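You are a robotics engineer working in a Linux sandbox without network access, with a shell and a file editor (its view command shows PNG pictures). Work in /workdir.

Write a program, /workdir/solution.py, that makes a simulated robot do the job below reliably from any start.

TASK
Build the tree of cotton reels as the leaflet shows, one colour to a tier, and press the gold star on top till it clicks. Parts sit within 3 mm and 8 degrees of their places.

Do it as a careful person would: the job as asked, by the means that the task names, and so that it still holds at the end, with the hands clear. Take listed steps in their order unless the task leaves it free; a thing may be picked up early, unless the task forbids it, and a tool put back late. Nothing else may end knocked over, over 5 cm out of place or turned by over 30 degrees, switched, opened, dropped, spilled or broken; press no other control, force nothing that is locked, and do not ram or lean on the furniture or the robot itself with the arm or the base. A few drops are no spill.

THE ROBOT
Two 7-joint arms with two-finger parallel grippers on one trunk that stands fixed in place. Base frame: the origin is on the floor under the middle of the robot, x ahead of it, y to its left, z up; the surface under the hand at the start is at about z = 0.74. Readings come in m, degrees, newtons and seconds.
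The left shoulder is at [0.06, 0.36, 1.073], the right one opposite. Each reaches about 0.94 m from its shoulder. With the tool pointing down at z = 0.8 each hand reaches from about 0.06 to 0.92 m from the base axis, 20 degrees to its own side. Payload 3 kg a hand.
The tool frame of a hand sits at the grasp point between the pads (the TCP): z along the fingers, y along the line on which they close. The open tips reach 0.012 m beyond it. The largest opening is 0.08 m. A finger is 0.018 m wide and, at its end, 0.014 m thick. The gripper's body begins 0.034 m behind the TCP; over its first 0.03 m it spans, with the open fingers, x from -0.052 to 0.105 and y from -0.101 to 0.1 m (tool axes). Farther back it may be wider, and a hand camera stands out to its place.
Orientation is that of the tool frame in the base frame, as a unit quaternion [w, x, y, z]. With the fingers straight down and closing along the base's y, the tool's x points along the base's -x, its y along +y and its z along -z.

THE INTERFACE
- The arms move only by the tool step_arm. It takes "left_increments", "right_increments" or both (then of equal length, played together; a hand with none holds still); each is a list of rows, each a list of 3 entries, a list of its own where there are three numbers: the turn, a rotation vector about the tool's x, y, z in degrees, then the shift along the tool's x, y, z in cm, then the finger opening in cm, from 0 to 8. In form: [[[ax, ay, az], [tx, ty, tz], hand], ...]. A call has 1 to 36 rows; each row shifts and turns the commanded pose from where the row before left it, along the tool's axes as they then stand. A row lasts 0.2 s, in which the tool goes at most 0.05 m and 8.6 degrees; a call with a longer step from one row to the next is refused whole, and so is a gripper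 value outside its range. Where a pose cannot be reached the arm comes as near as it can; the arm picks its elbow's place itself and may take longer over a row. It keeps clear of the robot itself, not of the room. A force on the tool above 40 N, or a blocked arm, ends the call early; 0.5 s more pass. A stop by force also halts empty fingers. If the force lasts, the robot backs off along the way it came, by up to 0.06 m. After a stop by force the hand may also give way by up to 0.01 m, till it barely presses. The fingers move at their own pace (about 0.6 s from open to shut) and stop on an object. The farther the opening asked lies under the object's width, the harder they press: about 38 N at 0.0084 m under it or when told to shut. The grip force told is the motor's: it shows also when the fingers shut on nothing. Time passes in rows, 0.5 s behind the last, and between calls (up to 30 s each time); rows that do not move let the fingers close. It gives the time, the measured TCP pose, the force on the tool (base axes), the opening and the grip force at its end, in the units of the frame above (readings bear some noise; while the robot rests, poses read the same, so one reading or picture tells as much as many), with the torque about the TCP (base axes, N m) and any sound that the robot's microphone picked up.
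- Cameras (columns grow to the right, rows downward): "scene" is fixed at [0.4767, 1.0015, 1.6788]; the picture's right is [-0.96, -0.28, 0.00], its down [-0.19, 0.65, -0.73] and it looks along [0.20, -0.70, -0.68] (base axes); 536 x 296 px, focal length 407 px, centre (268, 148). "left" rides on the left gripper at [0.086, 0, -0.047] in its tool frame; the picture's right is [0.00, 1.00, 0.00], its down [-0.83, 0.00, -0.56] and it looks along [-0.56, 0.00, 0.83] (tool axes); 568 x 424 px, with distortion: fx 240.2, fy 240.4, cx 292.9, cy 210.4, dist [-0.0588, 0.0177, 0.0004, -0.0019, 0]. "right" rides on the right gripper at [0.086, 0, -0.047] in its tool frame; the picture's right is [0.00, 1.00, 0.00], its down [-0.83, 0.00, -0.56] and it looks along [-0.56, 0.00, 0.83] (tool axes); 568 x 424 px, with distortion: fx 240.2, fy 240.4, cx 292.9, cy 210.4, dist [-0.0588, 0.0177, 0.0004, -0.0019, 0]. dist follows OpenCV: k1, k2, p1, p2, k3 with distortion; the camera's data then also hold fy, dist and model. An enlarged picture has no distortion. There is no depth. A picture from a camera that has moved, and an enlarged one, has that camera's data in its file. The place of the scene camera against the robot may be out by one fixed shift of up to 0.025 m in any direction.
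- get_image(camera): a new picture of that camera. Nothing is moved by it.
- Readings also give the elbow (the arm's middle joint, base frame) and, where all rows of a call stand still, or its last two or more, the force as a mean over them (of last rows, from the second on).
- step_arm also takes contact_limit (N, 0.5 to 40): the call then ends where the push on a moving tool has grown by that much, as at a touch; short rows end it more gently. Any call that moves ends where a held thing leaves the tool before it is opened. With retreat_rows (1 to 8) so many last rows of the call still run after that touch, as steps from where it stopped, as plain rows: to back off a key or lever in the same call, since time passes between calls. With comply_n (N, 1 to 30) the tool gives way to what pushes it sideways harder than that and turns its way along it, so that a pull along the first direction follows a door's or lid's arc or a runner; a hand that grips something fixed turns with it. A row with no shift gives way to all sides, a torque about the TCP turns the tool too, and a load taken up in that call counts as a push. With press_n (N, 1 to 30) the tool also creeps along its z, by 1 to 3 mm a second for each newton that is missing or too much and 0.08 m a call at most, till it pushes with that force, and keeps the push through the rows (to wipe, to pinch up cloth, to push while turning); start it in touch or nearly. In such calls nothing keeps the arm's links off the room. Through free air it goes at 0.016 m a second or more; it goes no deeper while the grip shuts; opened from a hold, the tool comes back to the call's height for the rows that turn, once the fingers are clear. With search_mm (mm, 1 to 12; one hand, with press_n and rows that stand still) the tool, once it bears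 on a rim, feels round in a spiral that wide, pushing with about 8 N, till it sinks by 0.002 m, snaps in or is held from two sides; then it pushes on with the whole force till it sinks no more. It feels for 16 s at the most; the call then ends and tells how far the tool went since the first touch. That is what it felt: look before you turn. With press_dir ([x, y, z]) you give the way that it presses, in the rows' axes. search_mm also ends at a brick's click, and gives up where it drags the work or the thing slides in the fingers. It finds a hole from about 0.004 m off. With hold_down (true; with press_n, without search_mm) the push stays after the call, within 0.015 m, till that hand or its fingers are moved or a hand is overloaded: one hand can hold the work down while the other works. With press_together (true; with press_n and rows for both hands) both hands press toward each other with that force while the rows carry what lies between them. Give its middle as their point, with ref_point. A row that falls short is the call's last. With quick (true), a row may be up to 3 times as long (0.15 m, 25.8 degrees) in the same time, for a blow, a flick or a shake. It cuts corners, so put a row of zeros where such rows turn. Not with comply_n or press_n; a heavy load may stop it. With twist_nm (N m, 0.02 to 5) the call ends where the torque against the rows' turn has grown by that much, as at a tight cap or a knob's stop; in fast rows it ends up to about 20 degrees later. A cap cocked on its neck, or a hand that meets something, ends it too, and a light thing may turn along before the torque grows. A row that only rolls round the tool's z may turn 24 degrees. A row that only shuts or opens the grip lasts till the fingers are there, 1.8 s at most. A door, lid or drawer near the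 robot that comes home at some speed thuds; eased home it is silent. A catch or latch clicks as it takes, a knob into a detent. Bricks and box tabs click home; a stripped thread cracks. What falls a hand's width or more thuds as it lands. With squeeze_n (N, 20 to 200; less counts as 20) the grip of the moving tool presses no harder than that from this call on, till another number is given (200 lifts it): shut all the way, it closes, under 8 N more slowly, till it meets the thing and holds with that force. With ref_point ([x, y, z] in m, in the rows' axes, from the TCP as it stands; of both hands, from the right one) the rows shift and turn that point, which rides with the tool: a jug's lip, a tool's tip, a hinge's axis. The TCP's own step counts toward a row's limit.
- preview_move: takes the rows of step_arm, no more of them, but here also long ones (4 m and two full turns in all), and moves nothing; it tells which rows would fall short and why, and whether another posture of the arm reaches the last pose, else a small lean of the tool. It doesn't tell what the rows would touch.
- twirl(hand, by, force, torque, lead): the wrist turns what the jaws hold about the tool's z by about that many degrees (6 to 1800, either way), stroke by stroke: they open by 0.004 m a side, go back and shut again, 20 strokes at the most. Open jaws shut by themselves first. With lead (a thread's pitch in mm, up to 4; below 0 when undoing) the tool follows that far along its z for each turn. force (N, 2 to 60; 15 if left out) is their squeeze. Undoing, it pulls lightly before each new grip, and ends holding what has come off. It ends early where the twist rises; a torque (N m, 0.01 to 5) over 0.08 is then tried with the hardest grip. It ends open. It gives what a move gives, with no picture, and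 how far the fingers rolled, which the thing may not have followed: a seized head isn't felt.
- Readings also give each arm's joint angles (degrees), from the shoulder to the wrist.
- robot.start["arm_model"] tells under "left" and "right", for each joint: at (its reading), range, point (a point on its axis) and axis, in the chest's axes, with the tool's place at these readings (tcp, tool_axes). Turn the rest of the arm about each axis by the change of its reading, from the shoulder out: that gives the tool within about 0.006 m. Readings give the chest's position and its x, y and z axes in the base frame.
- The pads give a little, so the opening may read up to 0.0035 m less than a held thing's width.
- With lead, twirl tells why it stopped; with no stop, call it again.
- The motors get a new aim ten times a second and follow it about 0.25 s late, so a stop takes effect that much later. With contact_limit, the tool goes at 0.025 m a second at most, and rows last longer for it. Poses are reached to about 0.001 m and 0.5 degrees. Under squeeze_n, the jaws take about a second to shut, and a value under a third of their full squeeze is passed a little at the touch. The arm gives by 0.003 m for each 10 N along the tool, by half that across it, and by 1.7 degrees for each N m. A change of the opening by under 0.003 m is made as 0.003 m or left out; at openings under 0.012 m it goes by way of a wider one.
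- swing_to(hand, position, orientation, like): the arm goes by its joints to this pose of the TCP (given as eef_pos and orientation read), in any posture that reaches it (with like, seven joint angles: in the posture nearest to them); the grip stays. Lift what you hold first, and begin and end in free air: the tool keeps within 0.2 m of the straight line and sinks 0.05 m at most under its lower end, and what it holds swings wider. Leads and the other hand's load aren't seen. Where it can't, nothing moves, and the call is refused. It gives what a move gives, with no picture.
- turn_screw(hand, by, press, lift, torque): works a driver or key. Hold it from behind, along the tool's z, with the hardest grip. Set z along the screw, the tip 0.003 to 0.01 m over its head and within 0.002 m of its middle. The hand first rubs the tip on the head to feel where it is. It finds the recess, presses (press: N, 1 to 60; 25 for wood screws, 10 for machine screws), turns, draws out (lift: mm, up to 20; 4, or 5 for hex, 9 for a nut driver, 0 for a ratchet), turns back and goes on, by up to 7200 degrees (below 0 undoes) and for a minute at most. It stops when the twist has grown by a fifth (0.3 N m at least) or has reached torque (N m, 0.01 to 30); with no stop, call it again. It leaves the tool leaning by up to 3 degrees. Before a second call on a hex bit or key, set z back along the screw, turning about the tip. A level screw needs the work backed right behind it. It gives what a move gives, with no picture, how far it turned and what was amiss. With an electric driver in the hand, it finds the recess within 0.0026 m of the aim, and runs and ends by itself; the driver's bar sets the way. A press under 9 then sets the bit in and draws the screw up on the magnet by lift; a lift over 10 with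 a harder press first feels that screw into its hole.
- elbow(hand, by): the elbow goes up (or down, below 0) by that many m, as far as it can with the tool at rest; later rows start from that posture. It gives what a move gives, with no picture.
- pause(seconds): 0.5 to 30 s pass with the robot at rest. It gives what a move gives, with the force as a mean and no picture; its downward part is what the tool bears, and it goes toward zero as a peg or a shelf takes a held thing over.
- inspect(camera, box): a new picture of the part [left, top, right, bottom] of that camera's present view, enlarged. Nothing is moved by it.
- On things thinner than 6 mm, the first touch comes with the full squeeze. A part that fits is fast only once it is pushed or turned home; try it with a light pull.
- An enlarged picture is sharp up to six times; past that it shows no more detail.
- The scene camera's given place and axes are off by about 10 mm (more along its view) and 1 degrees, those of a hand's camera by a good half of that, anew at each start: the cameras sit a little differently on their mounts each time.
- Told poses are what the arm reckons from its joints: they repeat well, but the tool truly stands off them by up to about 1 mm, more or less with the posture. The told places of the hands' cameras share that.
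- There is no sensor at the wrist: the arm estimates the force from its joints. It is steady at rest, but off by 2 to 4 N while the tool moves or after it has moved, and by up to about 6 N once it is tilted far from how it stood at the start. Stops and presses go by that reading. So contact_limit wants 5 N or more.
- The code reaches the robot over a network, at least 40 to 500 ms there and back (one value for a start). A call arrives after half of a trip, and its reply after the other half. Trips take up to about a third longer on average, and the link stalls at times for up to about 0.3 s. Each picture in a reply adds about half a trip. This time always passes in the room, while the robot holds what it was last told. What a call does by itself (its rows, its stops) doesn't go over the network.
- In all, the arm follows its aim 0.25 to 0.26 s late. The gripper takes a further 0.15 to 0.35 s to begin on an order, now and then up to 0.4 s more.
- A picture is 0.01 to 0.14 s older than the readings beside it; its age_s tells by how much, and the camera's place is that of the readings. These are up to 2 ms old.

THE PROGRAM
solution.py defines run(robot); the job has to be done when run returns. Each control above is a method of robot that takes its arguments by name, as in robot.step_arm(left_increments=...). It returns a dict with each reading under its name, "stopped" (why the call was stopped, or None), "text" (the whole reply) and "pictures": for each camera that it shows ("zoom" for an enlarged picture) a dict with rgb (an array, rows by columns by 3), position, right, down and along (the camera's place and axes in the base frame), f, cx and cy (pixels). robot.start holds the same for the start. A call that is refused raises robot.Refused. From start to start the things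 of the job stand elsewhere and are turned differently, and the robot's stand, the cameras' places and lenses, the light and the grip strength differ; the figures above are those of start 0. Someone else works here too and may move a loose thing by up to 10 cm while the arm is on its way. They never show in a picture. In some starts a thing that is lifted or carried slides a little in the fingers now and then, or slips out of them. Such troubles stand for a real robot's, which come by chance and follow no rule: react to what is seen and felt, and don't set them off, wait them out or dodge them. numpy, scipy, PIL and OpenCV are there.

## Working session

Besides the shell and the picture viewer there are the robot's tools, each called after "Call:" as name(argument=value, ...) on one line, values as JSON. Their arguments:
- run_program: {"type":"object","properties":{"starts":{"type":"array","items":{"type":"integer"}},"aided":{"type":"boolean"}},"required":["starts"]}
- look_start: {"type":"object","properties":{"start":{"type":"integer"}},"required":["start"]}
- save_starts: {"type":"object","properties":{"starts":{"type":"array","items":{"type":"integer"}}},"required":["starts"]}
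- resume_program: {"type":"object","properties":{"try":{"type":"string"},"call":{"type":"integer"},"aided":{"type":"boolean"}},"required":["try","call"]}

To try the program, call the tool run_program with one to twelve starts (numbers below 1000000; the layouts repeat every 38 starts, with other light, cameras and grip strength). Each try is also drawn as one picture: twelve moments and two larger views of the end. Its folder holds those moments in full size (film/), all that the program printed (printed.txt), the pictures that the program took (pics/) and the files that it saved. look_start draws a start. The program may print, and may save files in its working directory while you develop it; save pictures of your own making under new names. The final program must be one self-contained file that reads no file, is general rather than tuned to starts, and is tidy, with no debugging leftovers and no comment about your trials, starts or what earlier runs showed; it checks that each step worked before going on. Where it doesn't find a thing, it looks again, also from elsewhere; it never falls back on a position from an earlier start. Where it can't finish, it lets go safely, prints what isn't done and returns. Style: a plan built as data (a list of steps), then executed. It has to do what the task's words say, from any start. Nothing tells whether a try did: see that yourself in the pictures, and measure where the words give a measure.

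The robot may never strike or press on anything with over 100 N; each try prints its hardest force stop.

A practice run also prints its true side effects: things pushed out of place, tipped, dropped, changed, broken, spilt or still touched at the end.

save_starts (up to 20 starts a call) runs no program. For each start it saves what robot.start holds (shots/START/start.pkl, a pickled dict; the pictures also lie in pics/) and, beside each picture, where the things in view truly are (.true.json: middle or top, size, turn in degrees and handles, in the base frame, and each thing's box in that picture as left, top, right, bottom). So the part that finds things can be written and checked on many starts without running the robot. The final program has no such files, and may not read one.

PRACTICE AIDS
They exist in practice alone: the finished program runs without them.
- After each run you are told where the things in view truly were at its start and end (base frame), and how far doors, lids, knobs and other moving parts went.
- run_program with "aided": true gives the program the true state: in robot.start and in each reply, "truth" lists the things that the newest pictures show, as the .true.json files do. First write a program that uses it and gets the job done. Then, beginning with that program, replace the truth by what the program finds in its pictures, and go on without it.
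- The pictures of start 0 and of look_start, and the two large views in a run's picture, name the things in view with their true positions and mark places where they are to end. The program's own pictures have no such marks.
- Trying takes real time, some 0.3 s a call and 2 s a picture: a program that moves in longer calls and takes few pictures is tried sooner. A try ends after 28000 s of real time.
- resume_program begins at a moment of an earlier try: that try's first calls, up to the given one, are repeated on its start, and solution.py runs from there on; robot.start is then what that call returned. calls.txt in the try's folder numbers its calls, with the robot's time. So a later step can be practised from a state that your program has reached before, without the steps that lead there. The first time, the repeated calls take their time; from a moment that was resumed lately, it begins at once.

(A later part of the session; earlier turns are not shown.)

```bash
cd /workdir && grep -v "^   #" runs/011_start0/printed.txt | cut -c1-260 | sed -n 70,200p
```

```text
 check_grip(left) = None scores [0.91, 0.9] held <green reel [-0.0003  0.0003  0.0334] y167.7 l179.7> [0.2s]
 follow_disc(left <base [0.7441 0.1214 0.7405] y-0.0 l0.0>) = True Fit([0.7441 0.1214 0.7397] y-0.0 l0.1 s0.84) [0.1s]
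 take_aim(left <base [0.7441 0.1214 0.7405] y-0.0 l0.0> 5) = St([0.7609 0.1952 0.7959] y-15.0 t-0.3)  [0.5s]
 look_at(left <green reel [0.7611 0.1955 0.7625] y-2.5 l0.0>) = Fit([0.7614 0.1959 0.7615] y-3.0 l0.0 s0.91)  [0.1s]
Done: put green reel 4 of 7 on the base
 find_parts() = [<green reel [0.599  0.3292 0.7404] y1.9 l0.0>, <green reel [0.5954 0.4066 0.7402] y1.0 l0.0>]  [0.2s]
 choose_carry(green reel [0.6968 0.1809 0.7625] y-0.0 l0.0) = Carry(0.26 left <green reel [0.599  0.3292 0.7404] y1.9 l0.0> St([0.599  0.3292 0.7734] y-30.0 t0.0) -> [0.6968 0.1809 0.7625] y-0.0 l0.0)  [0.5s]
 look_at(left <green reel [0.599  0.3292 0.7404] y1.9 l0.0>) = Fit([0.5995 0.3289 0.7394] y3.0 l0.0 s0.91)  [0.1s]
 look_at(left <green reel [0.5995 0.3289 0.7394] y3.0 l0.0>) = Fit([0.6003 0.3297 0.7398] y3.1 l0.2 s0.93)  [0.1s]
 pick() = None <green reel [-0.0008  0.0003  0.033 ] y146.9 l179.8> [0.3s]
 sight() = St([0.6958 0.1808 0.8506] y-15.0 t0.0)  [0.0s]
 check_grip(left) = None scores [0.89, 0.9] held <green reel [-0.0008  0.0003  0.0333] y146.9 l179.8> [0.3s]
 follow_disc(left <base [0.7439 0.1219 0.7405] y0.2 l0.0>) = True Fit([0.7439 0.1219 0.7395] y0.2 l0.2 s0.79) [0.2s]
 take_aim(left <base [0.7439 0.1219 0.7405] y0.2 l0.0> 6) = St([0.6955 0.181  0.7958] y-15.0 t-0.0)  [0.5s]
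 look_at(left <green reel [0.6963 0.1812 0.7625] y18.3 l0.0>) = Fit([0.6964 0.1809 0.7615] y17.7 l0.0 s0.86)  [0.1s]
Done: put green reel 5 of 7 on the base
 find_parts() = [<green reel [0.7336 0.3871 0.7403] y-2.6 l0.1>, <green reel [0.5955 0.4061 0.7403] y0.7 l0.0>, <large tier [0.8698 0.3253 0.7401] y23.3 l0.1>]  [0.2s]
 choose_carry(green reel [0.6967 0.0623 0.7625] y0.2 l0.0) = Carry(0.16 left <green reel [0.7336 0.3871 0.7403] y-2.6 l0.1> St([0.7336 0.3871 0.7733] y0.0 t0.0) -> [0.6967 0.0623 0.7625] y0.2 l0.0)  [0.5s]
 look_at(left <green reel [0.7336 0.3871 0.7403] y-2.6 l0.1>) = Fit([0.7344 0.3873 0.7394] y-2.5 l0.1 s0.98)  [0.1s]
 look_at(left <green reel [0.7344 0.3873 0.7394] y-2.5 l0.1>) = Fit([0.7346 0.3869 0.7397] y-2.2 l0.1 s0.97)  [0.1s]
 pick() = None <green reel [-0.0002 -0.0001  0.0333] y-177.6 l179.9> [0.3s]
 sight() = St([0.6966 0.0625 0.8508] y-15.0 t-0.1)  [0.0s]
 check_grip(left) = None scores [0.88, 0.86] held <green reel [-0.0004  0.0002  0.0335] y-177.7 l179.9> [0.3s]
 follow_disc(left <base [0.7441 0.122  0.7405] y0.2 l0.0>) = True Fit([0.7441 0.122  0.7396] y0.2 l0.1 s0.72) [0.2s]
 take_aim(left <base [0.7441 0.122  0.7405] y0.2 l0.0> 1) = St([0.6965 0.0622 0.796 ] y-15.0 t-0.1)  [0.5s]
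 look_at(left <green reel [0.6969 0.0624 0.7625] y-17.2 l0.0>) = Fit([0.6965 0.0624 0.7614] y-14.1 l0.1 s0.85)  [0.1s]
Done: put green reel 6 of 7 on the base
 find_parts() = [<green reel [0.5953 0.4065 0.7403] y-2.0 l0.0>]  [0.2s]
 choose_carry(green reel [0.6681 0.1217 0.7625] y0.2 l0.0) = Carry(0.77 left <green reel [0.5953 0.4065 0.7403] y-2.0 l0.0> St([0.5953 0.4065 0.7733] y0.0 t0.0) -> [0.6681 0.1217 0.7625] y0.2 l0.0)  [0.5s]
 look_at(left <green reel [0.5953 0.4065 0.7403] y-2.0 l0.0>) = Fit([0.5962 0.4066 0.7394] y-2.7 l0.1 s0.97)  [0.1s]
 look_at(left <green reel [0.5962 0.4066 0.7394] y-2.7 l0.1>) = Fit([0.5964 0.4064 0.7396] y-5.0 l0.1 s0.96)  [0.1s]
 pick() = None <green reel [0.     0.0003 0.0328] y-175.1 l179.6> [0.3s]
 sight() = St([0.6678 0.1214 0.8503] y-75.0 t-0.3)  [0.0s]
 check_grip(left) = None scores [0.92, 0.93] held <green reel [0.0001 0.0003 0.033 ] y-175.0 l179.7> [0.3s]
 follow_disc(left <base [0.7437 0.1219 0.7405] y0.1 l0.0>) = True Fit([0.7437 0.1219 0.7394] y0.1 l0.1 s0.75) [0.2s]
 take_aim(left <base [0.7437 0.1219 0.7405] y0.1 l0.0> 0) = St([0.6675 0.1214 0.7955] y-75.0 t-0.3)  [0.5s]
 look_at(left <green reel [0.6677 0.1217 0.7625] y-79.9 l0.0>) = Fit([0.6675 0.1227 0.7614] y-77.6 l0.0 s0.85)  [0.1s]
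Done: put green reel 7 of 7 on the base
 find_parts() = [<large tier [0.8688 0.3256 0.7399] y22.9 l0.0>]  [0.2s]
 relay(<large tier [0.8688 0.3256 0.7399] y22.9 l0.0> [0.7437 0.1219 0.8075] y0.1 l0.0) = Carry(7.14 left <large tier [0.8688 0.3256 0.7399] y22.9 l0.0> St([0.8689 0.3256 0.7829] y0.0 t8.0) -> [0.63   0.29   0.7405] y0.1 l0.0)  [1.0s]
 choose_carry(large tier [0.7437 0.1219 0.8075] y0.1 l0.0) = Carry(7.05 left <large tier [0.8688 0.3256 0.7399] y22.9 l0.0> St([0.8689 0.3256 0.7829] y0.0 t8.0) -> [0.7437 0.1219 0.8075] y0.1 l0.0)  [1.4s]
 look_at(left <large tier [0.8688 0.3256 0.7399] y22.9 l0.0>) = Fit([0.8692 0.3254 0.7395] y22.9 l0.0 s0.87)  [0.1s]
 look_at(left <large tier [0.8692 0.3254 0.7395] y22.9 l0.0>) = Fit([0.8691 0.326  0.7395] y22.9 l0.0 s0.82)  [0.1s]
 pick() = None <large tier [ 0.0061 -0.0001  0.043 ] y156.7 l172.1> [0.3s]
 sight() = St([0.7633 0.168  0.8729] y-22.9 t7.9)  [0.3s]
 check_grip(left) = None scores [0.82, 0.84] held <large tier [ 0.0062 -0.0001  0.0431] y156.6 l172.0> [0.4s]
 follow_disc(left <base [0.7432 0.1223 0.7405] y-0.2 l0.0>) = True Fit([0.7432 0.1223 0.7398] y-0.2 l0.3 s0.85) [0.2s]
 take_aim(left <base [0.7432 0.1223 0.7405] y-0.2 l0.0> -1) = St([0.7434 0.1223 0.851 ] y-23.4 t8.0)  [0.9s]
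 look_at(left <large tier [0.7432 0.1223 0.8075] y0.2 l0.0>) = Fit([0.7432 0.1223 0.8063] y0.1 l0.0 s0.80)  [0.2s]
Done: put the large tier on the post of the base
 follow_disc(left <large tier [0.743  0.1226 0.8075] y0.2 l0.0>) = True Fit([0.743  0.1226 0.8068] y0.2 l0.1 s0.94) [0.1s]
 follow_disc(left <base [0.7433 0.1226 0.7405] y-0.2 l0.0>) = True Fit([0.7433 0.1226 0.74  ] y-0.2 l0.1 s0.99) [0.1s]
 follow_disc(left <large tier [0.7429 0.1226 0.8075] y0.2 l0.0>) = True Fit([0.7429 0.1226 0.8068] y0.2 l0.1 s0.93) [0.1s]
Done: line the large tier up with the base
 find_parts() = [<red reel [ 0.5977 -0.0199  0.7404] y-1.9 l0.0>, <red reel [0.5988 0.052  0.7403] y-1.7 l0.1>, <white reel [ 0.717  -0.0207  0.7403] y-2.8 l0.0>]  [0.2s]
 choose_carry(red reel [0.7881 0.1557 0.8155] y-0.2 l0.0) = Carry(1.03 left <red reel [0.5988 0.052  0.7403] y-1.7 l0.1> St([0.5987 0.052  0.7733] y30.0 t0.0) -> [0.7881 0.1557 0.8155] y-0.2 l0.0)  [0.6s]
 look_at(left <red reel [0.5988 0.052  0.7403] y-1.7 l0.1>) = Fit([0.5994 0.0523 0.7394] y-2.8 l0.1 s0.94)  [0.1s]
 look_at(left <red reel [0.5994 0.0523 0.7394] y-2.8 l0.1>) = Fit([0.599  0.0532 0.7398] y-2.5 l0.4 s0.94)  [0.1s]
 pick() = None <red reel [0.0001 0.0003 0.0336] y-147.3 l179.7> [0.3s]
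 sight() = St([0.7882 0.1554 0.8851] y-15.0 t-0.1)  [0.0s]
 check_grip(left) = None scores [0.89, 0.91] held <red reel [0.0003 0.0005 0.0336] y-147.3 l179.6> [0.2s]
 follow_disc(left <large tier [0.7433 0.1225 0.8075] y0.1 l0.0>) = True Fit([0.7433 0.1225 0.8063] y0.1 l0.0 s0.85) [0.2s]
 take_aim(left <large tier [0.7433 0.1225 0.8075] y0.1 l0.0> 3) = St([0.7888 0.1549 0.8491] y-15.0 t-0.1)  [0.6s]
 look_at(left <red reel [0.7885 0.1555 0.8155] y-47.4 l0.0>) = Fit([0.7886 0.1552 0.814 ] y-47.8 l0.0 s0.89)  [0.1s]
Done: put red reel 1 of 5 on the large tier
 find_parts() = [<red reel [ 0.5974 -0.0197  0.7404] y-0.5 l0.0>, <red reel [ 0.6043 -0.1178  0.7404] y-1.9 l0.1>]  [0.2s]
 choose_carry(red reel [0.7886 0.0897 0.8155] y-0.2 l0.0) = Carry(0.45 left <red reel [ 0.5974 -0.0197  0.7404] y-0.5 l0.0> St([ 0.5974 -0.0197  0.7734] y-15.0 t0.0) -> [0.7886 0.0897 0.8155] y-0.2 l0.0)  [0.6s]
 look_at(left <red reel [ 0.5974 -0.0197  0.7404] y-0.5 l0.0>) = Fit([ 0.5981 -0.0201  0.7395] y0.0 l0.0 s0.90)  [0.1s]
 look_at(left <red reel [ 0.5981 -0.0201  0.7395] y0.0 l0.0>) = Fit([ 0.5985 -0.0201  0.7397] y-0.6 l0.0 s0.93)  [0.1s]
 pick() = None <red reel [-0.0001  0.0005  0.0331] y165.9 l179.7> [0.3s]
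 sight() = St([0.7882 0.0894 0.8847] y-45.0 t-0.1)  [0.0s]
 check_grip(left) = None scores [0.88, 0.89] held <red reel [-0.0001  0.0005  0.0333] y165.9 l179.7> [0.2s]
 follow_disc(left <large tier [0.7429 0.1223 0.8075] y0.2 l0.0>) = True Fit([0.7429 0.1223 0.8062] y0.2 l0.0 s0.93) [0.3s]
 take_aim(left <large tier [0.7429 0.1223 0.8075] y0.2 l0.0> 2) = St([0.788  0.0892 0.8488] y-45.0 t-0.1)  [0.6s]
 look_at(left <red reel [0.7884 0.0895 0.8155] y-30.4 l0.0>) = Fit([0.7882 0.0895 0.814 ] y-30.5 l0.1 s0.84)  [0.2s]
Done: put red reel 2 of 5 on the large tier
 find_parts() = [<red reel [ 0.6043 -0.1164  0.7403] y2.1 l0.0>, <red reel [ 0.6253 -0.2005  0.7404] y-0.6 l0.0>, <red reel [ 0.6572 -0.1513  0.7403] y-1.0 l0.0>, <white reel [ 0.7177 -0.0185  0.7405] y-1.4 l0.0>]  [0.3s]
 choose_carry(red reel [0.7255 0.1755 0.8155] y-0.2 l0.0) = Carry(0.17 left <red reel [ 0.6043 -0.1164  0.7403] y2.1 l0.0> St([ 0.6043 -0.1164  0.7733] y-30.0 t0.0) -> [0.7255 0.1755 0.8155] y-0.2 l0.0)  [0.7s]
 look_at(left <red reel [ 0.6043 -0.1164  0.7403] y2.1 l0.0>) = Fit([ 0.6043 -0.1181  0.7395] y1.6 l0.1 s0.91)  [0.1s]
 look_at(left <red reel [ 0.6043 -0.1181  0.7395] y1.6 l0.1>) = Fit([ 0.6048 -0.1181  0.7397] y1.1 l0.0 s0.93)  [0.1s]
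 pick() = None <red reel [-0.      0.0002  0.0336] y149.4 l179.9> [0.3s]
 sight() = St([0.7254 0.1754 0.8851] y-30.0 t0.1)  [0.0s]
 check_grip(left) = None scores [0.89, 0.88] held <red reel [0.0002 0.0002 0.0338] y149.4 l179.8> [0.3s]
 follow_disc(left <large tier [0.7429 0.1226 0.8075] y-0.3 l0.0>) = True Fit([0.7429 0.1226 0.8063] y-0.3 l0.2 s0.77) [0.3s]
 take_aim(left <large tier [0.7429 0.1226 0.8075] y-0.3 l0.0> 4) = St([0.7259 0.1757 0.8493] y-30.0 t0.1)  [0.7s]
 look_at(left <red reel [0.7259 0.1759 0.8155] y1.0 l0.0>) = Fit([0.7257 0.176  0.8141] y2.5 l0.0 s0.87)  [0.2s]
Done: put red reel 3 of 5 on the large tier
 find_parts() = [<red reel [ 0.657  -0.1514  0.7403] y-2.1 l0.0>, <red reel [ 0.6251 -0.2007  0.7404] y-1.1 l0.0>, <white reel [ 0.7732 -0.0809  0.7404] y1.2 l0.0>, <white reel [ 0.7967 -0.173   0.7404] y-1.7 l0.0>, <white reel [ 0.7171 -0.0187  0.7405] y-0.1 
 choose_carry(red reel [0.7253 0.0694 0.8155] y-0.2 l0.0) = Carry(0.74 right <red reel [ 0.657  -0.1514  0.7403] y-2.1 l0.0> St([ 0.657  -0.1514  0.7733] y30.0 t8.0) -> [0.7253 0.0694 0.8155] y-0.2 l0.0)  [0.7s]
 look_at(right <red reel [ 0.657  -0.1514  0.7403] y-2.1 l0.0>) = Fit([ 0.6576 -0.1513  0.74  ] y-3.2 l0.0 s0.87)  [0.1s]
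 look_at(right <red reel [ 0.6576 -0.1513  0.74  ] y-3.2 l0.0>) = Fit([ 0.6575 -0.151   0.7405] y-3.4 l0.0 s0.86)  [0.1s]
 pick() = None <red reel [ 0.0042 -0.0001  0.0327] y-145.9 l172.0> [0.3s]
 sight() = St([0.725  0.0693 0.8845] y30.0 t8.0)  [0.0s]
 check_grip(right) = None scores [0.92, 0.93] held <red reel [ 0.0041 -0.0002  0.0328] y-145.9 l172.1> [0.3s]
 follow_disc(right <large tier [0.7432 0.1237 0.8075] y0.7 l0.0>) = True Fit([0.7432 0.1237 0.8069] y0.7 l0.1 s0.83) [0.3s]
 take_aim(right <large tier [0.7432 0.1237 0.8075] y0.7 l0.0> 1) = St([0.726  0.0702 0.8485] y30.0 t7.9)  [0.7s]
 sight() = St([0.726  0.0702 0.8846] y30.0 t7.9)  [0.0s]
 check_grip(right) = None scores [0.91, 0.93] held <red reel [0.0042 0.0001 0.0328] y-145.9 l172.1> [0.3s]
 follow_disc(right <large tier [0.743  0.1238 0.8075] y-0.1 l0.0>) = True Fit([0.743  0.1238 0.8069] y-0.1 l0.1 s0.85) [0.3s]
 take_aim(right <large tier [0.743  0.1238 0.8075] y-0.1 l0.0> 1) = St([0.7254 0.0703 0.8485] y30.0 t7.9)  [0.7s]
 look_at(right <red reel [0.7256 0.0706 0.8155] y-3.9 l0.0>) = Fit([0.7243 0.0702 0.8147] y-1.6 l0.0 s0.95)  [0.2s]
Done: put red reel 4 of 5 on the large tier
 find_parts() = [<red reel [ 0.625  -0.2005  0.7404] y1.9 l0.0>]  [0.1s]
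 choose_carry(red reel [0.687  0.1239 0.8155] y-0.2 l0.0) = Carry(1.01 left <red reel [ 0.625  -0.2005  0.7404] y1.9 l0.0> St([ 0.625  -0.2005  0.7734] y-45.0 t8.0) -> [0.687  0.1239 0.8155] y-0.2 l0.0)  [0.6s]
 look_at(left <red reel [ 0.625  -0.2005  0.7404] y1.9 l0.0>) = Fit([ 0.6249 -0.202   0.7393] y3.2 l0.1 s0.87)  [0.1s]
 look_at(left <red reel [ 0.6249 -0.202   0.7393] y3.2 l0.1>) = Fit([ 0.6252 -0.202   0.7396] y2.7 l0.1 s0.87)  [0.1s]
 pick() = None <red reel [0.0029 0.0002 0.0326] y132.3 l172.4> [0.3s]
 sight() = St([0.7656 0.1237 0.9232] y0.0 t7.6)  [0.2s]
 check_grip(left) = None scores [0.9, 0.88] held <red reel [0.0028 0.0002 0.0322] y132.3 l172.4> [0.2s]
 follow_disc(left <large tier [0.7429 0.1221 0.8075] y-1.9 l0.0>) = True Fit([0.7429 0.1221 0.8065] y-1.9 l0.1 s0.84) [0.3s]
 take_aim(left <large tier [0.7429 0.1221 0.8075] y-1.9 l0.0> 0) = St([0.6855 0.1237 0.8478] y0.0 t7.6)  [0.8s]
 look_at(left <red reel [0.6869 0.1239 0.8155] y47.3 l0.0>) = Fit([0.6869 0.1241 0.8142] y46.7 l0.1 s0.92)  [0.2s]
Done: put red reel 5 of 5 on the large tier
 follow_disc(left <large tier [0.7424 0.1226 0.8075] y-2.0 l0.0>) = True Fit([0.7424 0.1226 0.8067] y-2.0 l0.1 s0.95) [0.1s]
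 follow_disc(left <base [0.7432 0.1226 0.7405] y-0.2 l0.0>) = True Fit([0.7432 0.1226 0.74  ] y-0.2 l0.1 s0.99) [0.1s]
 follow_disc(left <large tier [0.7424 0.1226 0.8075] y-2.0 l0.0>) = True Fit([0.7424 0.1226 0.8068] y-2.0 l0.1 s0.95) [0.1s]
 follow_disc(left <large tier [0.7422 0.1225 0.8075] y-0.9 l0.0>) = True Fit([0.7422 0.1225 0.8067] y-0.9 l0.1 s0.96) [0.1s]
 follow_disc(left <base [0.743  0.1225 0.7405] y-0.3 l0.0>) = True Fit([0.743  0.1225 0.74  ] y-0.3 l0.1 s0.99) [0.1s]
 follow_disc(left <large tier [0.7422 0.1225 0.8075] y-0.9 l0.0>) = True Fit([0.7422 0.1225 0.8067] y-0.9 l0.1 s0.95) [0.1s]
Done: see that the large tier is still lined up
 find_parts() = [<small tier [ 0.8775 -0.0328  0.74  ] y14.4 l0.1>, <white reel [ 0.7729 -0.0834  0.7397] y-0.3 l0.1>, <star [ 0.8957 -0.1741  0.7407] y169.6 l0.0>, <white reel [ 0.7961 -0.1748  0.7403] y0.3 l0.1>]  [0.7s]
 relay(<small tier [ 0.8775 -0.0328  0.74  ] y14.4 l0.1> [0.7422 0.1225 0.8605] y-0.3 l0.0) = Carry(11.00 right <small tier [ 0.8775 -0.0328  0.74  ] y14.4 l0.1> St([ 0.8775 -0.0328  0.783 ] y195.0 t-35.0) -> [0.62   0.25   0.7405] y-0.3 l0.0)  [2.2s]
 choose_carry(small tier [0.7422 0.1225 0.8605] y-0.3 l0.0) = Carry(11.00 right <small tier [ 0.8775 -0.0328  0.74  ] y14.4 l0.1> St([ 0.8775 -0.0328  0.783 ] y195.0 t-35.0) -> [0.62   0.25   0.7405] y-0.3 l0.0)  [3.1s]
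 look_at(right <small tier [ 0.8775 -0.0328  0.74  ] y14.4 l0.1>) = Fit([ 0.8778 -0.0328  0.7399] y14.6 l0.0 s0.99)  [0.1s]
 look_at(right <small tier [ 0.8778 -0.0328  0.7399] y14.6 l0.0>) = Fit([ 0.8778 -0.0331  0.74  ] y14.6 l0.0 s0.99)  [0.2s]
 pick() = None <small tier [-0.0251 -0.0001  0.0345] y0.5 l145.2> [0.4s]
Trying again: the right hand's move ended early: out of reach
 check_grip(right) = None scores [0.93, 0.99] held <small tier [-0.0254  0.      0.0339] y0.7 l145.0> [0.3s]
 find_parts() = [<small tier [ 0.6196 -0.0094  0.74  ] y-0.6 l0.0>, <white reel [ 0.7173 -0.0189  0.7405] y-0.0 l0.0>]  [0.2s]
 choose_carry(small tier [0.7422 0.1225 0.8605] y-0.3 l0.0) = Carry(0.40 left <small tier [ 0.6196 -0.0094  0.74  ] y-0.6 l0.0> St([ 0.6197 -0.0094  0.783 ] y0.0 t0.0) -> [0.7422 0.1225 0.8605] y-0.3 l0.0)  [0.6s]
 look_at(left <small tier [ 0.6196 -0.0094  0.74  ] y-0.6 l0.0>) = Fit([ 0.6196 -0.0108  0.7395] y-0.9 l0.1 s0.88)  [0.1s]
```

View /workdir/runs/011_start0/bare43.png

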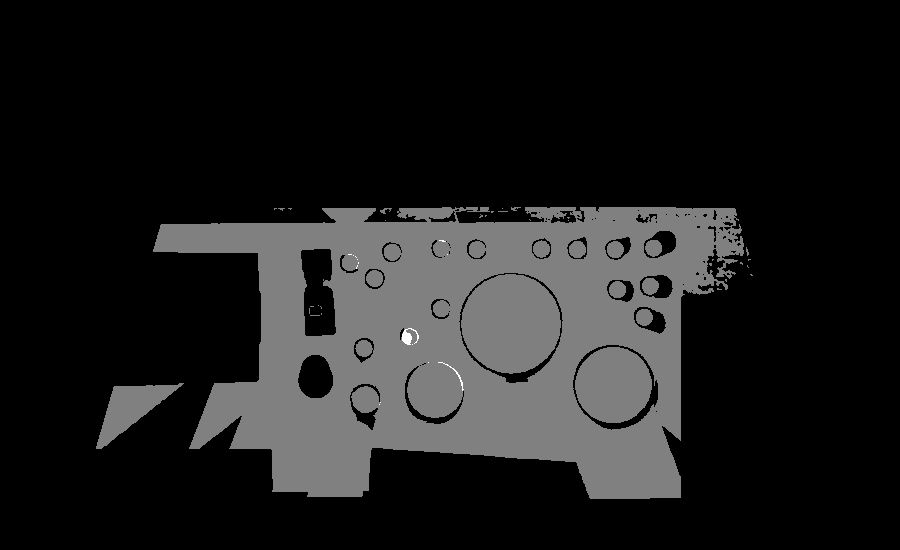

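```bash
cd /workdir && grep -v "^   #" runs/011_start0/printed.txt | cut -c1-260 | sed -n 200,290p; grep -n "out of reach" runs/011_start0/printed.txt | cut -c1-500
```

```text
 look_at(left <small tier [ 0.6196 -0.0094  0.74  ] y-0.6 l0.0>) = Fit([ 0.6196 -0.0108  0.7395] y-0.9 l0.1 s0.88)  [0.1s]
 look_at(left <small tier [ 0.6196 -0.0108  0.7395] y-0.9 l0.1>) = Fit([ 0.6198 -0.0113  0.7395] y-0.9 l0.2 s0.79)  [0.2s]
 pick() = None <small tier [-0.0008 -0.      0.0446] y-179.1 l179.8> [0.4s]
 sight() = St([0.7815 0.1229 0.9351] y0.6 t-0.2)  [0.1s]
 check_grip(left) = None scores [0.86, 0.88] held <small tier [-0.0008 -0.0001  0.0445] y-179.4 l179.9> [0.3s]
 follow_disc(left <large tier [0.7424 0.1221 0.8075] y-0.9 l0.0>) = True Fit([0.7424 0.1221 0.8067] y-0.9 l0.0 s0.96) [0.2s]
 take_aim(left <large tier [0.7424 0.1221 0.8075] y-0.9 l0.0> -1) = St([0.7417 0.1222 0.905 ] y0.4 t-0.1)  [0.7s]
 look_at(left <small tier [0.7424 0.1221 0.8605] y-0.3 l0.0>) = Fit([0.7428 0.1226 0.8593] y-0.4 l0.0 s0.88)  [0.2s]
Done: put the small tier on the post of the large tier
 follow_disc(left <small tier [0.7425 0.1229 0.8605] y-0.5 l0.0>) = True Fit([0.7425 0.1229 0.8599] y-0.5 l0.1 s0.89) [0.1s]
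 follow_disc(left <base [0.7432 0.1225 0.7405] y-0.3 l0.0>) = True Fit([0.7432 0.1225 0.7401] y-0.3 l0.1 s0.97) [0.1s]
 follow_disc(left <large tier [0.7425 0.1226 0.8075] y-0.9 l0.0>) = True Fit([0.7425 0.1226 0.8074] y-0.9 l0.0 s0.91) [0.1s]
 follow_disc(left <small tier [0.7424 0.1229 0.8605] y-0.5 l0.0>) = True Fit([0.7424 0.1229 0.8598] y-0.5 l0.1 s0.91) [0.1s]
Done: line the small tier up with the base
 find_parts() = [<white reel [ 0.7169 -0.0207  0.7403] y0.0 l0.0>, <white reel [ 0.7729 -0.0828  0.7403] y-0.9 l0.1>]  [0.1s]
 choose_carry(white reel [0.7602 0.0915 0.8685] y-0.3 l0.0) = Carry(2.52 left <white reel [ 0.7169 -0.0207  0.7403] y0.0 l0.0> St([ 0.7169 -0.0207  0.7733] y-135.0 t-10.0) -> [0.7602 0.0915 0.8685] y-0.3 l0.0)  [0.5s]
 look_at(left <white reel [ 0.7169 -0.0207  0.7403] y0.0 l0.0>) = Fit([ 0.717  -0.0211  0.7396] y0.3 l0.1 s0.96)  [0.1s]
 look_at(left <white reel [ 0.717  -0.0211  0.7396] y0.3 l0.1>) = Fit([ 0.7168 -0.0214  0.7396] y0.6 l0.2 s0.92)  [0.1s]
 pick() = None <white reel [-0.0066  0.0001  0.033 ] y44.7 l169.9> [0.3s]
 sight() = St([0.7599 0.0922 0.9651] y-75.0 t-10.1)  [0.0s]
 check_grip(left) = None scores [0.95, 0.97] held <white reel [-0.0066 -0.0003  0.0329] y44.7 l170.0> [0.2s]
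 follow_disc(left <small tier [0.7426 0.1227 0.8605] y-0.4 l0.0>) = True Fit([0.7426 0.1227 0.8593] y-0.4 l0.1 s0.91) [0.2s]
 take_aim(left <small tier [0.7426 0.1227 0.8605] y-0.4 l0.0> 1) = St([0.7604 0.0922 0.9021] y-75.0 t-10.1)  [0.6s]
 look_at(left <white reel [0.7603 0.0914 0.8685] y60.5 l0.0>) = Fit([0.7607 0.0921 0.8671] y59.4 l0.1 s0.98)  [0.2s]
Done: put white reel 1 of 3 on the small tier
 find_parts() = [<white reel [ 0.7726 -0.0825  0.7403] y0.8 l0.1>, <white reel [ 0.7962 -0.1746  0.7405] y-0.1 l0.0>, <star [ 0.8973 -0.1736  0.7407] y165.8 l0.0>]  [0.4s]
 choose_carry(white reel [0.7608 0.1537 0.8685] y-0.3 l0.0) = Carry(3.08 left <white reel [ 0.7726 -0.0825  0.7403] y0.8 l0.1> St([ 0.7726 -0.0825  0.7733] y-45.0 t22.0) -> [0.7608 0.1537 0.8685] y-0.3 l0.0)  [0.8s]
 look_at(left <white reel [ 0.7726 -0.0825  0.7403] y0.8 l0.1>) = Fit([ 0.7735 -0.0832  0.7394] y0.3 l0.0 s0.94)  [0.1s]
 look_at(left <white reel [ 0.7735 -0.0832  0.7394] y0.3 l0.0>) = Fit([ 0.7745 -0.0829  0.7396] y1.4 l0.0 s0.72)  [0.1s]
 pick() = None <white reel [0.0122 0.0005 0.0317] y131.5 l158.0> [0.3s]
 sight() = St([0.7604 0.1544 0.9655] y-105.0 t22.0)  [0.0s]
 check_grip(left) = None scores [0.69, 0.69] held <white reel [0.0124 0.0005 0.0317] y131.5 l158.0> [0.2s]
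 follow_disc(left <small tier [0.7428 0.1229 0.8605] y0.4 l0.0>) = True Fit([0.7428 0.1229 0.859 ] y0.4 l0.1 s0.72) [0.2s]
 take_aim(left <small tier [0.7428 0.1229 0.8605] y0.4 l0.0> 2) = St([0.7602 0.1547 0.9026] y-105.0 t22.0)  [0.5s]
 sight() = St([0.7602 0.1547 0.9656] y-105.0 t22.0)  [0.0s]
 check_grip(left) = None scores [0.74, 0.67] held <white reel [0.0124 0.0005 0.0316] y131.5 l157.9> [0.2s]
 follow_disc(left <small tier [0.7429 0.1227 0.8605] y0.4 l0.0>) = True Fit([0.7429 0.1227 0.8591] y0.4 l0.1 s0.75) [0.2s]
 take_aim(left <small tier [0.7429 0.1227 0.8605] y0.4 l0.0> 2) = St([0.7603 0.1545 0.9024] y-105.0 t22.1)  [0.5s]
 look_at(left <white reel [0.7607 0.154  0.8685] y-58.6 l0.0>) = Fit([0.7607 0.1545 0.8668] y-60.3 l0.1 s0.91)  [0.2s]
Done: put white reel 2 of 3 on the small tier
 find_parts() = [<white reel [ 0.7964 -0.1735  0.7403] y-2.1 l0.0>, <star [ 0.8981 -0.1735  0.7405] y167.2 l0.0>]  [0.8s]
 choose_carry(white reel [0.7069 0.1225 0.8685] y-0.3 l0.0) = Carry(0.97 right <white reel [ 0.7964 -0.1735  0.7403] y-2.1 l0.0> St([ 0.7964 -0.1735  0.7733] y15.0 t8.0) -> [0.7069 0.1225 0.8685] y-0.3 l0.0)  [1.1s]
 look_at(right <white reel [ 0.7964 -0.1735  0.7403] y-2.1 l0.0>) = Fit([ 0.7969 -0.1736  0.7399] y-2.0 l0.0 s0.97)  [0.1s]
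 look_at(right <white reel [ 0.7969 -0.1736  0.7399] y-2.0 l0.0>) = Fit([ 0.7971 -0.1739  0.7408] y-2.0 l0.1 s0.69)  [0.1s]
 pick() = None <white reel [0.0042 0.0004 0.0323] y-162.8 l172.2> [0.3s]
 sight() = St([0.7068 0.1221 0.9641] y15.0 t7.8)  [0.0s]
 check_grip(right) = None scores [0.64, 0.56, 0.19, 0.13, 0.5, 0.18, 0.33, 0.22, 0.05, 0.15, 0.28, 0.5] held <white reel [0.0043 0.0003 0.0326] y-162.8 l172.1> [1.6s]
 follow_disc(right <small tier [0.7429 0.1237 0.8605] y1.5 l0.0>) = True Fit([0.7429 0.1237 0.8595] y1.5 l0.0 s0.83) [0.2s]
 take_aim(right <small tier [0.7429 0.1237 0.8605] y1.5 l0.0> 0) = St([0.7068 0.1224 0.9013] y15.0 t7.8)  [1.9s]
 look_at(right <white reel [0.707  0.1227 0.8685] y-2.0 l0.0>) = Fit([0.7071 0.1237 0.8677] y-1.6 l0.1 s0.96)  [0.2s]
Done: put white reel 3 of 3 on the small tier
 follow_disc(left <small tier [0.7423 0.1231 0.8605] y0.9 l0.0>) = True Fit([0.7423 0.1231 0.8599] y0.9 l0.1 s0.84) [0.1s]
 follow_disc(left <base [0.7432 0.1225 0.7405] y-0.2 l0.0>) = True Fit([0.7432 0.1225 0.7401] y-0.2 l0.1 s0.95) [0.1s]
 follow_disc(left <large tier [0.7426 0.1229 0.8075] y-1.0 l0.0>) = True Fit([0.7426 0.1229 0.8073] y-1.0 l0.0 s0.92) [0.1s]
 follow_disc(left <small tier [0.7424 0.1231 0.8605] y1.0 l0.0>) = True Fit([0.7424 0.1231 0.8598] y1.0 l0.1 s0.88) [0.1s]
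Done: see that the small tier is still lined up
 find_parts() = [<star [ 0.8981 -0.1723  0.7404] y163.5 l0.0>]  [0.8s]
 relay(<star [ 0.8981 -0.1723  0.7404] y163.5 l0.0> [0.7424 0.1231 0.9135] y-0.2 l0.0) = Carry(6.99 right <star [ 0.8981 -0.1723  0.7404] y163.5 l0.0> St([ 0.8981 -0.1723  0.7856] y163.5 t-35.0) -> [0.61   0.02   0.7405] y-0.2 l0.0)  [0.3s]
 choose_carry(star [0.7424 0.1231 0.9135] y-0.2 l0.0) = Carry(6.99 right <star [ 0.8981 -0.1723  0.7404] y163.5 l0.0> St([ 0.8981 -0.1723  0.7856] y163.5 t-35.0) -> [0.61   0.02   0.7405] y-0.2 l0.0)  [1.3s]
 look_at(right <star [ 0.8981 -0.1723  0.7404] y163.5 l0.0>) = Fit([ 0.8964 -0.1739  0.7407] y166.3 l0.0 s0.86)  [0.1s]
 look_at(right <star [ 0.8964 -0.1739  0.7407] y166.3 l0.0>) = Fit([ 0.8967 -0.1741  0.7408] y166.1 l0.0 s0.48)  [0.1s]
 pick() = None <star [-0.0252 -0.0001  0.0376] y-179.7 l145.0> [0.3s]
 check_grip(right) = None scores [0.62, 0.61, 0.63, 0.12, 0.44, 0.13, 0.64, 0.62, 0.21, 0.26, 0.64, 0.08] held <star [-0.0253  0.0002  0.0375] y-179.9 l145.0> [1.3s]
 find_parts() = [<star [0.611  0.0213 0.7404] y122.9 l0.0>]  [0.4s]
 relay(<star [0.611  0.0213 0.7404] y122.9 l0.0> [0.7424 0.1231 0.9135] y-0.2 l0.0) = Carry(inf None None None -> None)  [0.4s]
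Trying again: neither hand can get at the star
 find_parts() = [<star [0.6103 0.0205 0.7404] y-0.7 l0.0>]  [0.4s]
 choose_carry(star [0.7424 0.1231 0.9135] y-0.2 l0.0) = Carry(1.59 left <star [0.6103 0.0205 0.7404] y-0.7 l0.0> St([0.6103 0.0205 0.7857] y-0.7 t0.0) -> [0.7424 0.1231 0.9135] y-0.2 l0.0)  [0.5s]
 look_at(left <star [0.6103 0.0205 0.7404] y-0.7 l0.0>) = Fit([0.6109 0.0196 0.7408] y-0.7 l0.0 s0.77)  [0.1s]
 look_at(left <star [0.6109 0.0196 0.7408] y-0.7 l0.0>) = Fit([0.6106 0.0193 0.7411] y-0.3 l0.1 s0.68)  [0.1s]
 pick() = None <star [ 0.0007 -0.0001  0.046 ] y179.7 l179.9> [0.3s]
 sight() = St([0.743  0.1232 0.9895] y-0.5 t0.1)  [0.0s]
 check_grip(left) = None scores [0.61, 0.65, 0.51, 0.43, 0.61, 0.49, 0.61, 0.35, 0.24, 0.35, 0.6, 0.36] held <star [ 0.0007 -0.0002  0.0461] y179.7 l179.8> [1.3s]
 follow_disc(left <small tier [0.7428 0.1224 0.8605] y1.0 l0.0>) = True Fit([0.7428 0.1224 0.8599] y1.0 l0.0 s0.89) [0.3s]
 take_aim(left <small tier [0.7428 0.1224 0.8605] y1.0 l0.0> -1) = St([0.7434 0.1226 0.9596] y-0.5 t0.1)  [1.7s]
 look_at(left <star [0.7428 0.1224 0.9135] y-0.3 l0.0>) = Fit([0.7422 0.1222 0.9131] y-0.6 l0.0 s0.68)  [0.2s]
Done: put the star on the post of the small tier
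Done: press the star till it clicks
Done: take the hands clear
calls 686 cpu 55.830950868
578:   #491 t731.2 r rows 18  -> [0.6219, 0.2481, 0.9189] F[-1.0, 3.1, -2.5] w0.0199 q[50, 53, 0, 68, -40, 43, -104] ['right hand out of reach, approached as far as the arm can: row 17 (row 17: the arm would meet the other arm; short by 0.023 m and 0.0 degrees)']
579:Trying again: the right hand's move ended early: out of reach
581:   #493 t733.4 r rows 6  -> [0.6228, 0.2479, 0.9137] F[-1.0, 0.5, -3.9] w0.0199 q[51, 53, 0, 67, -40, 43, -104] ['right hand out of reach, approached as far as the arm can: row 3 (row 3: the arm would meet the other arm; short by 0.024 m and 0.0 degrees)']
```

```bash
cd /workdir && grep -n "" runs/011_start0/printed.txt | sed -n 95,165p | cut -c1-330
```

```text
95:   #84 t142.1 l rows 2  -> [0.599, 0.2539, 0.7735] F[0.1, 0.9, 1.0] w0.0315 q[-5, 32, 13, 130, -8, 13, -31] 
96:   #86 t0.0 inspect {'camera': 'left', 'box': [227, 209, 353, 391]}
97: look_at(left <green reel [0.599  0.2535 0.7394] y2.9 l0.1>) = Fit([0.5995 0.2536 0.7396] y0.6 l0.1 s0.90)  [0.1s]
98: pick() = None <green reel [0.0041 0.0002 0.0337] y134.1 l172.1> [0.3s]
99: sight() = St([0.8146 0.0873 0.8514] y-45.0 t7.9)  [0.0s]
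100:   #87 t147.4 l rows 14  -> [0.8143, 0.0879, 0.8512] F[-1.0, 0.4, -1.2] w0.0315 q[11, 60, 14, 60, -10, 54, -22] 
101:   #89 t0.0 inspect {'camera': 'left', 'box': [228, 198, 354, 391]}
102: check_grip(left) = None scores [0.87, 0.88] held <green reel [0.004  0.0001 0.0337] y134.1 l172.0> [0.2s]
103:   #91 t0.0 inspect {'camera': 'left', 'box': [0, 0, 498, 231]}
104: follow_disc(left <base [0.7465 0.1201 0.7405] y0.3 l0.0>) = True Fit([0.7465 0.1201 0.7396] y0.3 l0.1 s0.94) [0.1s]
105: take_aim(left <base [0.7465 0.1201 0.7405] y0.3 l0.0> 3) = St([0.8145 0.0879 0.7964] y-45.0 t8.0)  [0.5s]
106:   #92 t152.4 l rows 5  -> [0.8138, 0.089, 0.8516] F[0.2, -0.6, -2.0] w0.0315 q[11, 60, 14, 60, -10, 54, -22] 
107:   #93 t154.4 l rows 7 {'contact_limit': 10.0} -> [0.8135, 0.0893, 0.8183] F[0.4, -0.2, 1.9] w0.0315 q[11, 63, 13, 59, -10, 51, -22] 
108:   #94 t155.3 l rows 1  -> [0.8153, 0.0875, 0.8185] F[-0.4, 2.7, 0.2] w0.0315 q[11, 64, 13, 58, -10, 52, -22] 
109:   #95 t156.2 l rows 1  -> [0.8144, 0.0879, 0.818] F[0.0, 1.7, -2.1] w0.0315 q[11, 64, 13, 59, -10, 52, -22] 
110:   #96 t157.9 l rows 10 {'contact_limit': 7.0} -> [0.8144, 0.0881, 0.8099] F[0.7, 0.7, -1.3] w0.0315 q[11, 65, 13, 58, -10, 51, -22] ["stopped in row 5 (left hand): the force on the tool changed by as much as was asked; the commanded pose now lies on the row's line, as far along as th"]
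111:   #97 t159.0 l rows 2  -> [0.8147, 0.088, 0.852] F[1.2, 1.1, -1.7] w0.0315 q[11, 60, 14, 60, -10, 54, -22] 
112: sight() = St([0.8145 0.0879 0.8514] y-45.0 t8.0)  [0.0s]
113:   #98 t160.7 l rows 5  -> [0.8141, 0.0893, 0.8513] F[1.8, 1.1, -0.2] w0.0315 q[11, 60, 14, 60, -10, 54, -22] 
114:   #100 t0.0 inspect {'camera': 'left', 'box': [228, 199, 354, 392]}
115: check_grip(left) = None scores [0.85, 0.86] held <green reel [0.0041 0.     0.0337] y134.1 l172.0> [0.2s]
116:   #102 t0.0 inspect {'camera': 'left', 'box': [0, 0, 494, 232]}
117: follow_disc(left <base [0.7456 0.1207 0.7405] y0.4 l0.0>) = True Fit([0.7456 0.1207 0.7394] y0.4 l0.1 s0.95) [0.1s]
118: take_aim(left <base [0.7456 0.1207 0.7405] y0.4 l0.0> 3) = St([0.8138 0.0887 0.7964] y-45.0 t8.0)  [0.4s]
119:   #103 t165.7 l rows 5  -> [0.814, 0.0904, 0.8512] F[-0.1, 1.4, -0.2] w0.0315 q[11, 60, 14, 61, -10, 54, -22] 
120:   #104 t167.7 l rows 7 {'contact_limit': 10.0} -> [0.8137, 0.09, 0.8181] F[0.0, -0.4, -0.1] w0.0315 q[11, 63, 13, 60, -10, 51, -22] 
121:   #105 t168.6 l rows 1  -> [0.8138, 0.089, 0.818] F[-0.2, 0.6, -1.6] w0.0315 q[11, 63, 13, 59, -10, 51, -22] 
122:   #106 t171.4 l rows 10 {'contact_limit': 7.0} -> [0.8135, 0.0888, 0.7956] F[0.6, -0.1, 2.5] w0.0315 q[12, 66, 13, 58, -10, 50, -22] ["stopped in row 10 (left hand): the force on the tool changed by as much as was asked; the commanded pose now lies on the row's line, as far along as t"]
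123:   #107 t172.3 l rows 1  -> [0.8135, 0.0888, 0.7956] F[0.7, 0.0, 2.3] w0.0315 q[12, 66, 13, 58, -10, 50, -22] 
124:   #108 t173.8 l rows 2  -> [0.8135, 0.0888, 0.7956] F[0.8, -0.2, 2.1] w0.0414 q[12, 66, 13, 58, -10, 50, -23] 
125:   #109 t174.9 l rows 2  -> [0.8131, 0.0888, 0.8363] F[-0.2, -2.4, -1.2] w0.0414 q[11, 61, 13, 60, -10, 52, -22] 
126:   #112 t0.0 inspect {'camera': 'left', 'box': [241, 156, 344, 297]}
127: look_at(left <green reel [0.8144 0.0883 0.7625] y0.6 l0.0>) = Fit([0.8136 0.0888 0.7615] y-1.1 l0.0 s0.81)  [0.1s]
128:Done: put green reel 2 of 7 on the base
129:   #113 t180.7 l rows 12  -> [0.6838, 0.3338, 0.8991] F[-2.4, 1.0, -0.6] w0.0414 q[0, 36, 3, 89, -2, 75, 1] 
130:   #115 t0.0 inspect {'camera': 'left', 'box': [104, 0, 477, 368]}
131: find_parts() = [<green reel [0.6714 0.3998 0.7403] y-1.4 l0.0>, <green reel [0.599  0.3293 0.7404] y-0.5 l0.0>, <green reel [0.5953 0.4065 0.7404] y1.7 l0.1>, <green reel [0.6786 0.3339 0.7404] y1.3 l0.0>, <green reel [0.7339 0.3877 0.7403] y0.2 l0.1>]  [0.3s]
132: choose_carry(green reel [0.7631 0.0468 0.7625] y0.4 l0.0) = Carry(0.68 left <green reel [0.6786 0.3339 0.7404] y1.3 l0.0> St([0.6785 0.3339 0.7734] y45.0 t0.0) -> [0.7631 0.0468 0.7625] y0.4 l0.0)  [0.6s]
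133:   #116 t186.0 l rows 11  -> [0.6769, 0.3357, 0.8294] F[0.0, 1.7, -0.2] w0.0496 q[8, 32, -6, 112, 5, 36, 44] 
134:   #118 t0.0 inspect {'camera': 'left', 'box': [240, 157, 336, 283]}
135: look_at(left <green reel [0.6786 0.3339 0.7404] y1.3 l0.0>) = Fit([0.6791 0.3339 0.7397] y1.2 l0.1 s0.96)  [0.1s]
136:   #119 t189.3 l rows 5  -> [0.6782, 0.335, 0.8295] F[-0.9, 1.5, -0.2] w0.0496 q[8, 32, -6, 112, 5, 36, 44] 
137:   #120 t190.2 l rows 1  -> [0.6785, 0.3341, 0.8294] F[-1.7, 1.5, 0.5] w0.0496 q[8, 32, -6, 112, 5, 36, 44] 
138:   #121 t193.2 l rows 12 {'contact_limit': 10.0} -> [0.6794, 0.3342, 0.7731] F[0.2, 0.3, 1.4] w0.0496 q[8, 39, -5, 110, 6, 31, 44] 
139:   #122 t194.9 l rows 2  -> [0.6794, 0.3341, 0.7729] F[0.1, 0.4, 1.4] w0.0000 q[8, 39, -5, 110, 6, 31, 44] 
140:Trying again: the fingers have not closed on the green reel
141:   #123 t195.8 l rows 1  -> [0.6794, 0.3342, 0.7729] F[0.1, 0.4, 1.5] w0.0000 q[8, 39, -5, 110, 6, 31, 44] 
142:   #124 t197.3 l rows 2  -> [0.6794, 0.3341, 0.7729] F[0.2, 0.4, 1.5] w0.0101 q[8, 39, -5, 110, 6, 31, 44] 
143:   #125 t198.4 l rows 2  -> [0.6786, 0.3347, 0.8293] F[-0.1, 0.3, -1.2] w0.0101 q[8, 32, -6, 112, 5, 36, 44] 
144:   #126 t201.3 l rows 11  -> [0.6836, 0.3344, 0.8983] F[1.1, 2.2, 2.0] w0.0101 q[0, 36, 3, 90, -2, 74, 1] 
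145:   #128 t0.0 inspect {'camera': 'left', 'box': [103, 0, 477, 367]}
146: find_parts() = [<green reel [0.5955 0.4066 0.7403] y2.3 l0.0>, <green reel [0.5992 0.3292 0.7404] y-0.7 l0.0>, <green reel [0.6717 0.3998 0.7402] y-0.7 l0.1>, <green reel [0.7339 0.3875 0.7402] y-1.2 l0.1>, <green reel [0.6897 0.2617 0.7404] y-1.5 l0.0>]  [0.3s]
147: choose_carry(green reel [0.7631 0.0468 0.7625] y0.4 l0.0) = Carry(0.46 left <green reel [0.6717 0.3998 0.7402] y-0.7 l0.1> St([0.6716 0.3998 0.7732] y30.0 t0.0) -> [0.7631 0.0468 0.7625] y0.4 l0.0)  [0.6s]
148:   #129 t206.6 l rows 10  -> [0.6706, 0.4014, 0.8292] F[0.0, 1.6, 0.3] w0.0500 q[0, 31, -4, 113, 4, 36, 24] 
149:   #131 t0.0 inspect {'camera': 'left', 'box': [241, 158, 336, 283]}
150: look_at(left <green reel [0.6717 0.3998 0.7402] y-0.7 l0.1>) = Fit([0.6722 0.3999 0.7395] y-0.2 l0.1 s0.98)  [0.1s]
151:   #132 t209.8 l rows 5  -> [0.6705, 0.4014, 0.8293] F[0.1, 1.8, 0.5] w0.0500 q[0, 31, -4, 113, 4, 36, 24] 
152:   #133 t210.7 l rows 1  -> [0.6727, 0.4002, 0.8295] F[-1.8, 0.9, 0.0] w0.0500 q[0, 32, -4, 113, 4, 36, 24] 
153:   #134 t213.8 l rows 12 {'contact_limit': 10.0} -> [0.6726, 0.4002, 0.7731] F[1.2, 1.0, 0.5] w0.0500 q[0, 38, -4, 111, 4, 31, 23] 
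154:   #135 t215.7 l rows 2  -> [0.6725, 0.4001, 0.773] F[1.2, 1.2, 0.5] w0.0319 q[0, 38, -4, 111, 4, 31, 23] 
155:   #137 t0.0 inspect {'camera': 'left', 'box': [227, 212, 354, 398]}
156: look_at(left <green reel [0.6722 0.3999 0.7395] y-0.2 l0.1>) = Fit([0.6721 0.4002 0.7397] y1.6 l0.1 s0.99)  [0.1s]
157: pick() = None <green reel [0.0002 0.0003 0.0333] y-151.6 l179.8> [0.3s]
158: sight() = St([0.7634 0.0465 0.8509] y0.0 t-0.2)  [0.0s]
159:   #138 t221.3 l rows 16  -> [0.7624, 0.0483, 0.8502] F[1.1, -1.2, -1.4] w0.0319 q[21, 56, 5, 65, -4, 60, 26] 
160:   #140 t0.0 inspect {'camera': 'left', 'box': [228, 203, 355, 398]}
161: check_grip(left) = None scores [0.93, 0.94] held <green reel [0.0002 0.0001 0.0334] y-151.6 l179.8> [0.2s]
162:   #142 t0.0 inspect {'camera': 'left', 'box': [236, 0, 568, 299]}
163: follow_disc(left <base [0.7448 0.1214 0.7405] y0.4 l0.0>) = True Fit([0.7448 0.1214 0.7397] y0.4 l0.0 s0.89) [0.1s]
164: sight() = St([0.7624 0.0473 0.8509] y-15.0 t-0.2)  [0.0s]
165:   #143 t226.8 l rows 7  -> [0.7618, 0.0491, 0.8507] F[0.6, 1.0, -0.5] w0.0319 q[19, 56, 7, 65, -7, 60, 12] 
```

```bash
cd /workdir && ls runs/011_start0 runs/011_start0/film; ls runs; ls start0 start0/pics; cat runs/011_start0/*.txt | grep -v "^ " | head -5
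```

```text
runs/011_start0:
bare43.png
calls.txt
film
film.png
log.pkl
pics
printed.txt
solution.py

runs/011_start0/film:
00_0s.png
01_39s.png
02_79s.png
03_119s.png
04_171s.png
05_248s.png
06_347s.png
07_484s.png
08_668s.png
09_789s.png
10_924s.png
11_1053s.png
003_start0
004_start0
005_start0
006_start0
007_start0
008_start0
009_start0
010_start0
011_start0
start0:
pics

start0/pics:
000_left.json
000_left.png
000_right.json
000_right.png
000_scene.json
000_scene.png
1 2.8 s step_arm
2 5.9 s step_arm
3 7.1 s pause
4 7.3 s inspect
5 10.2 s step_arm
```

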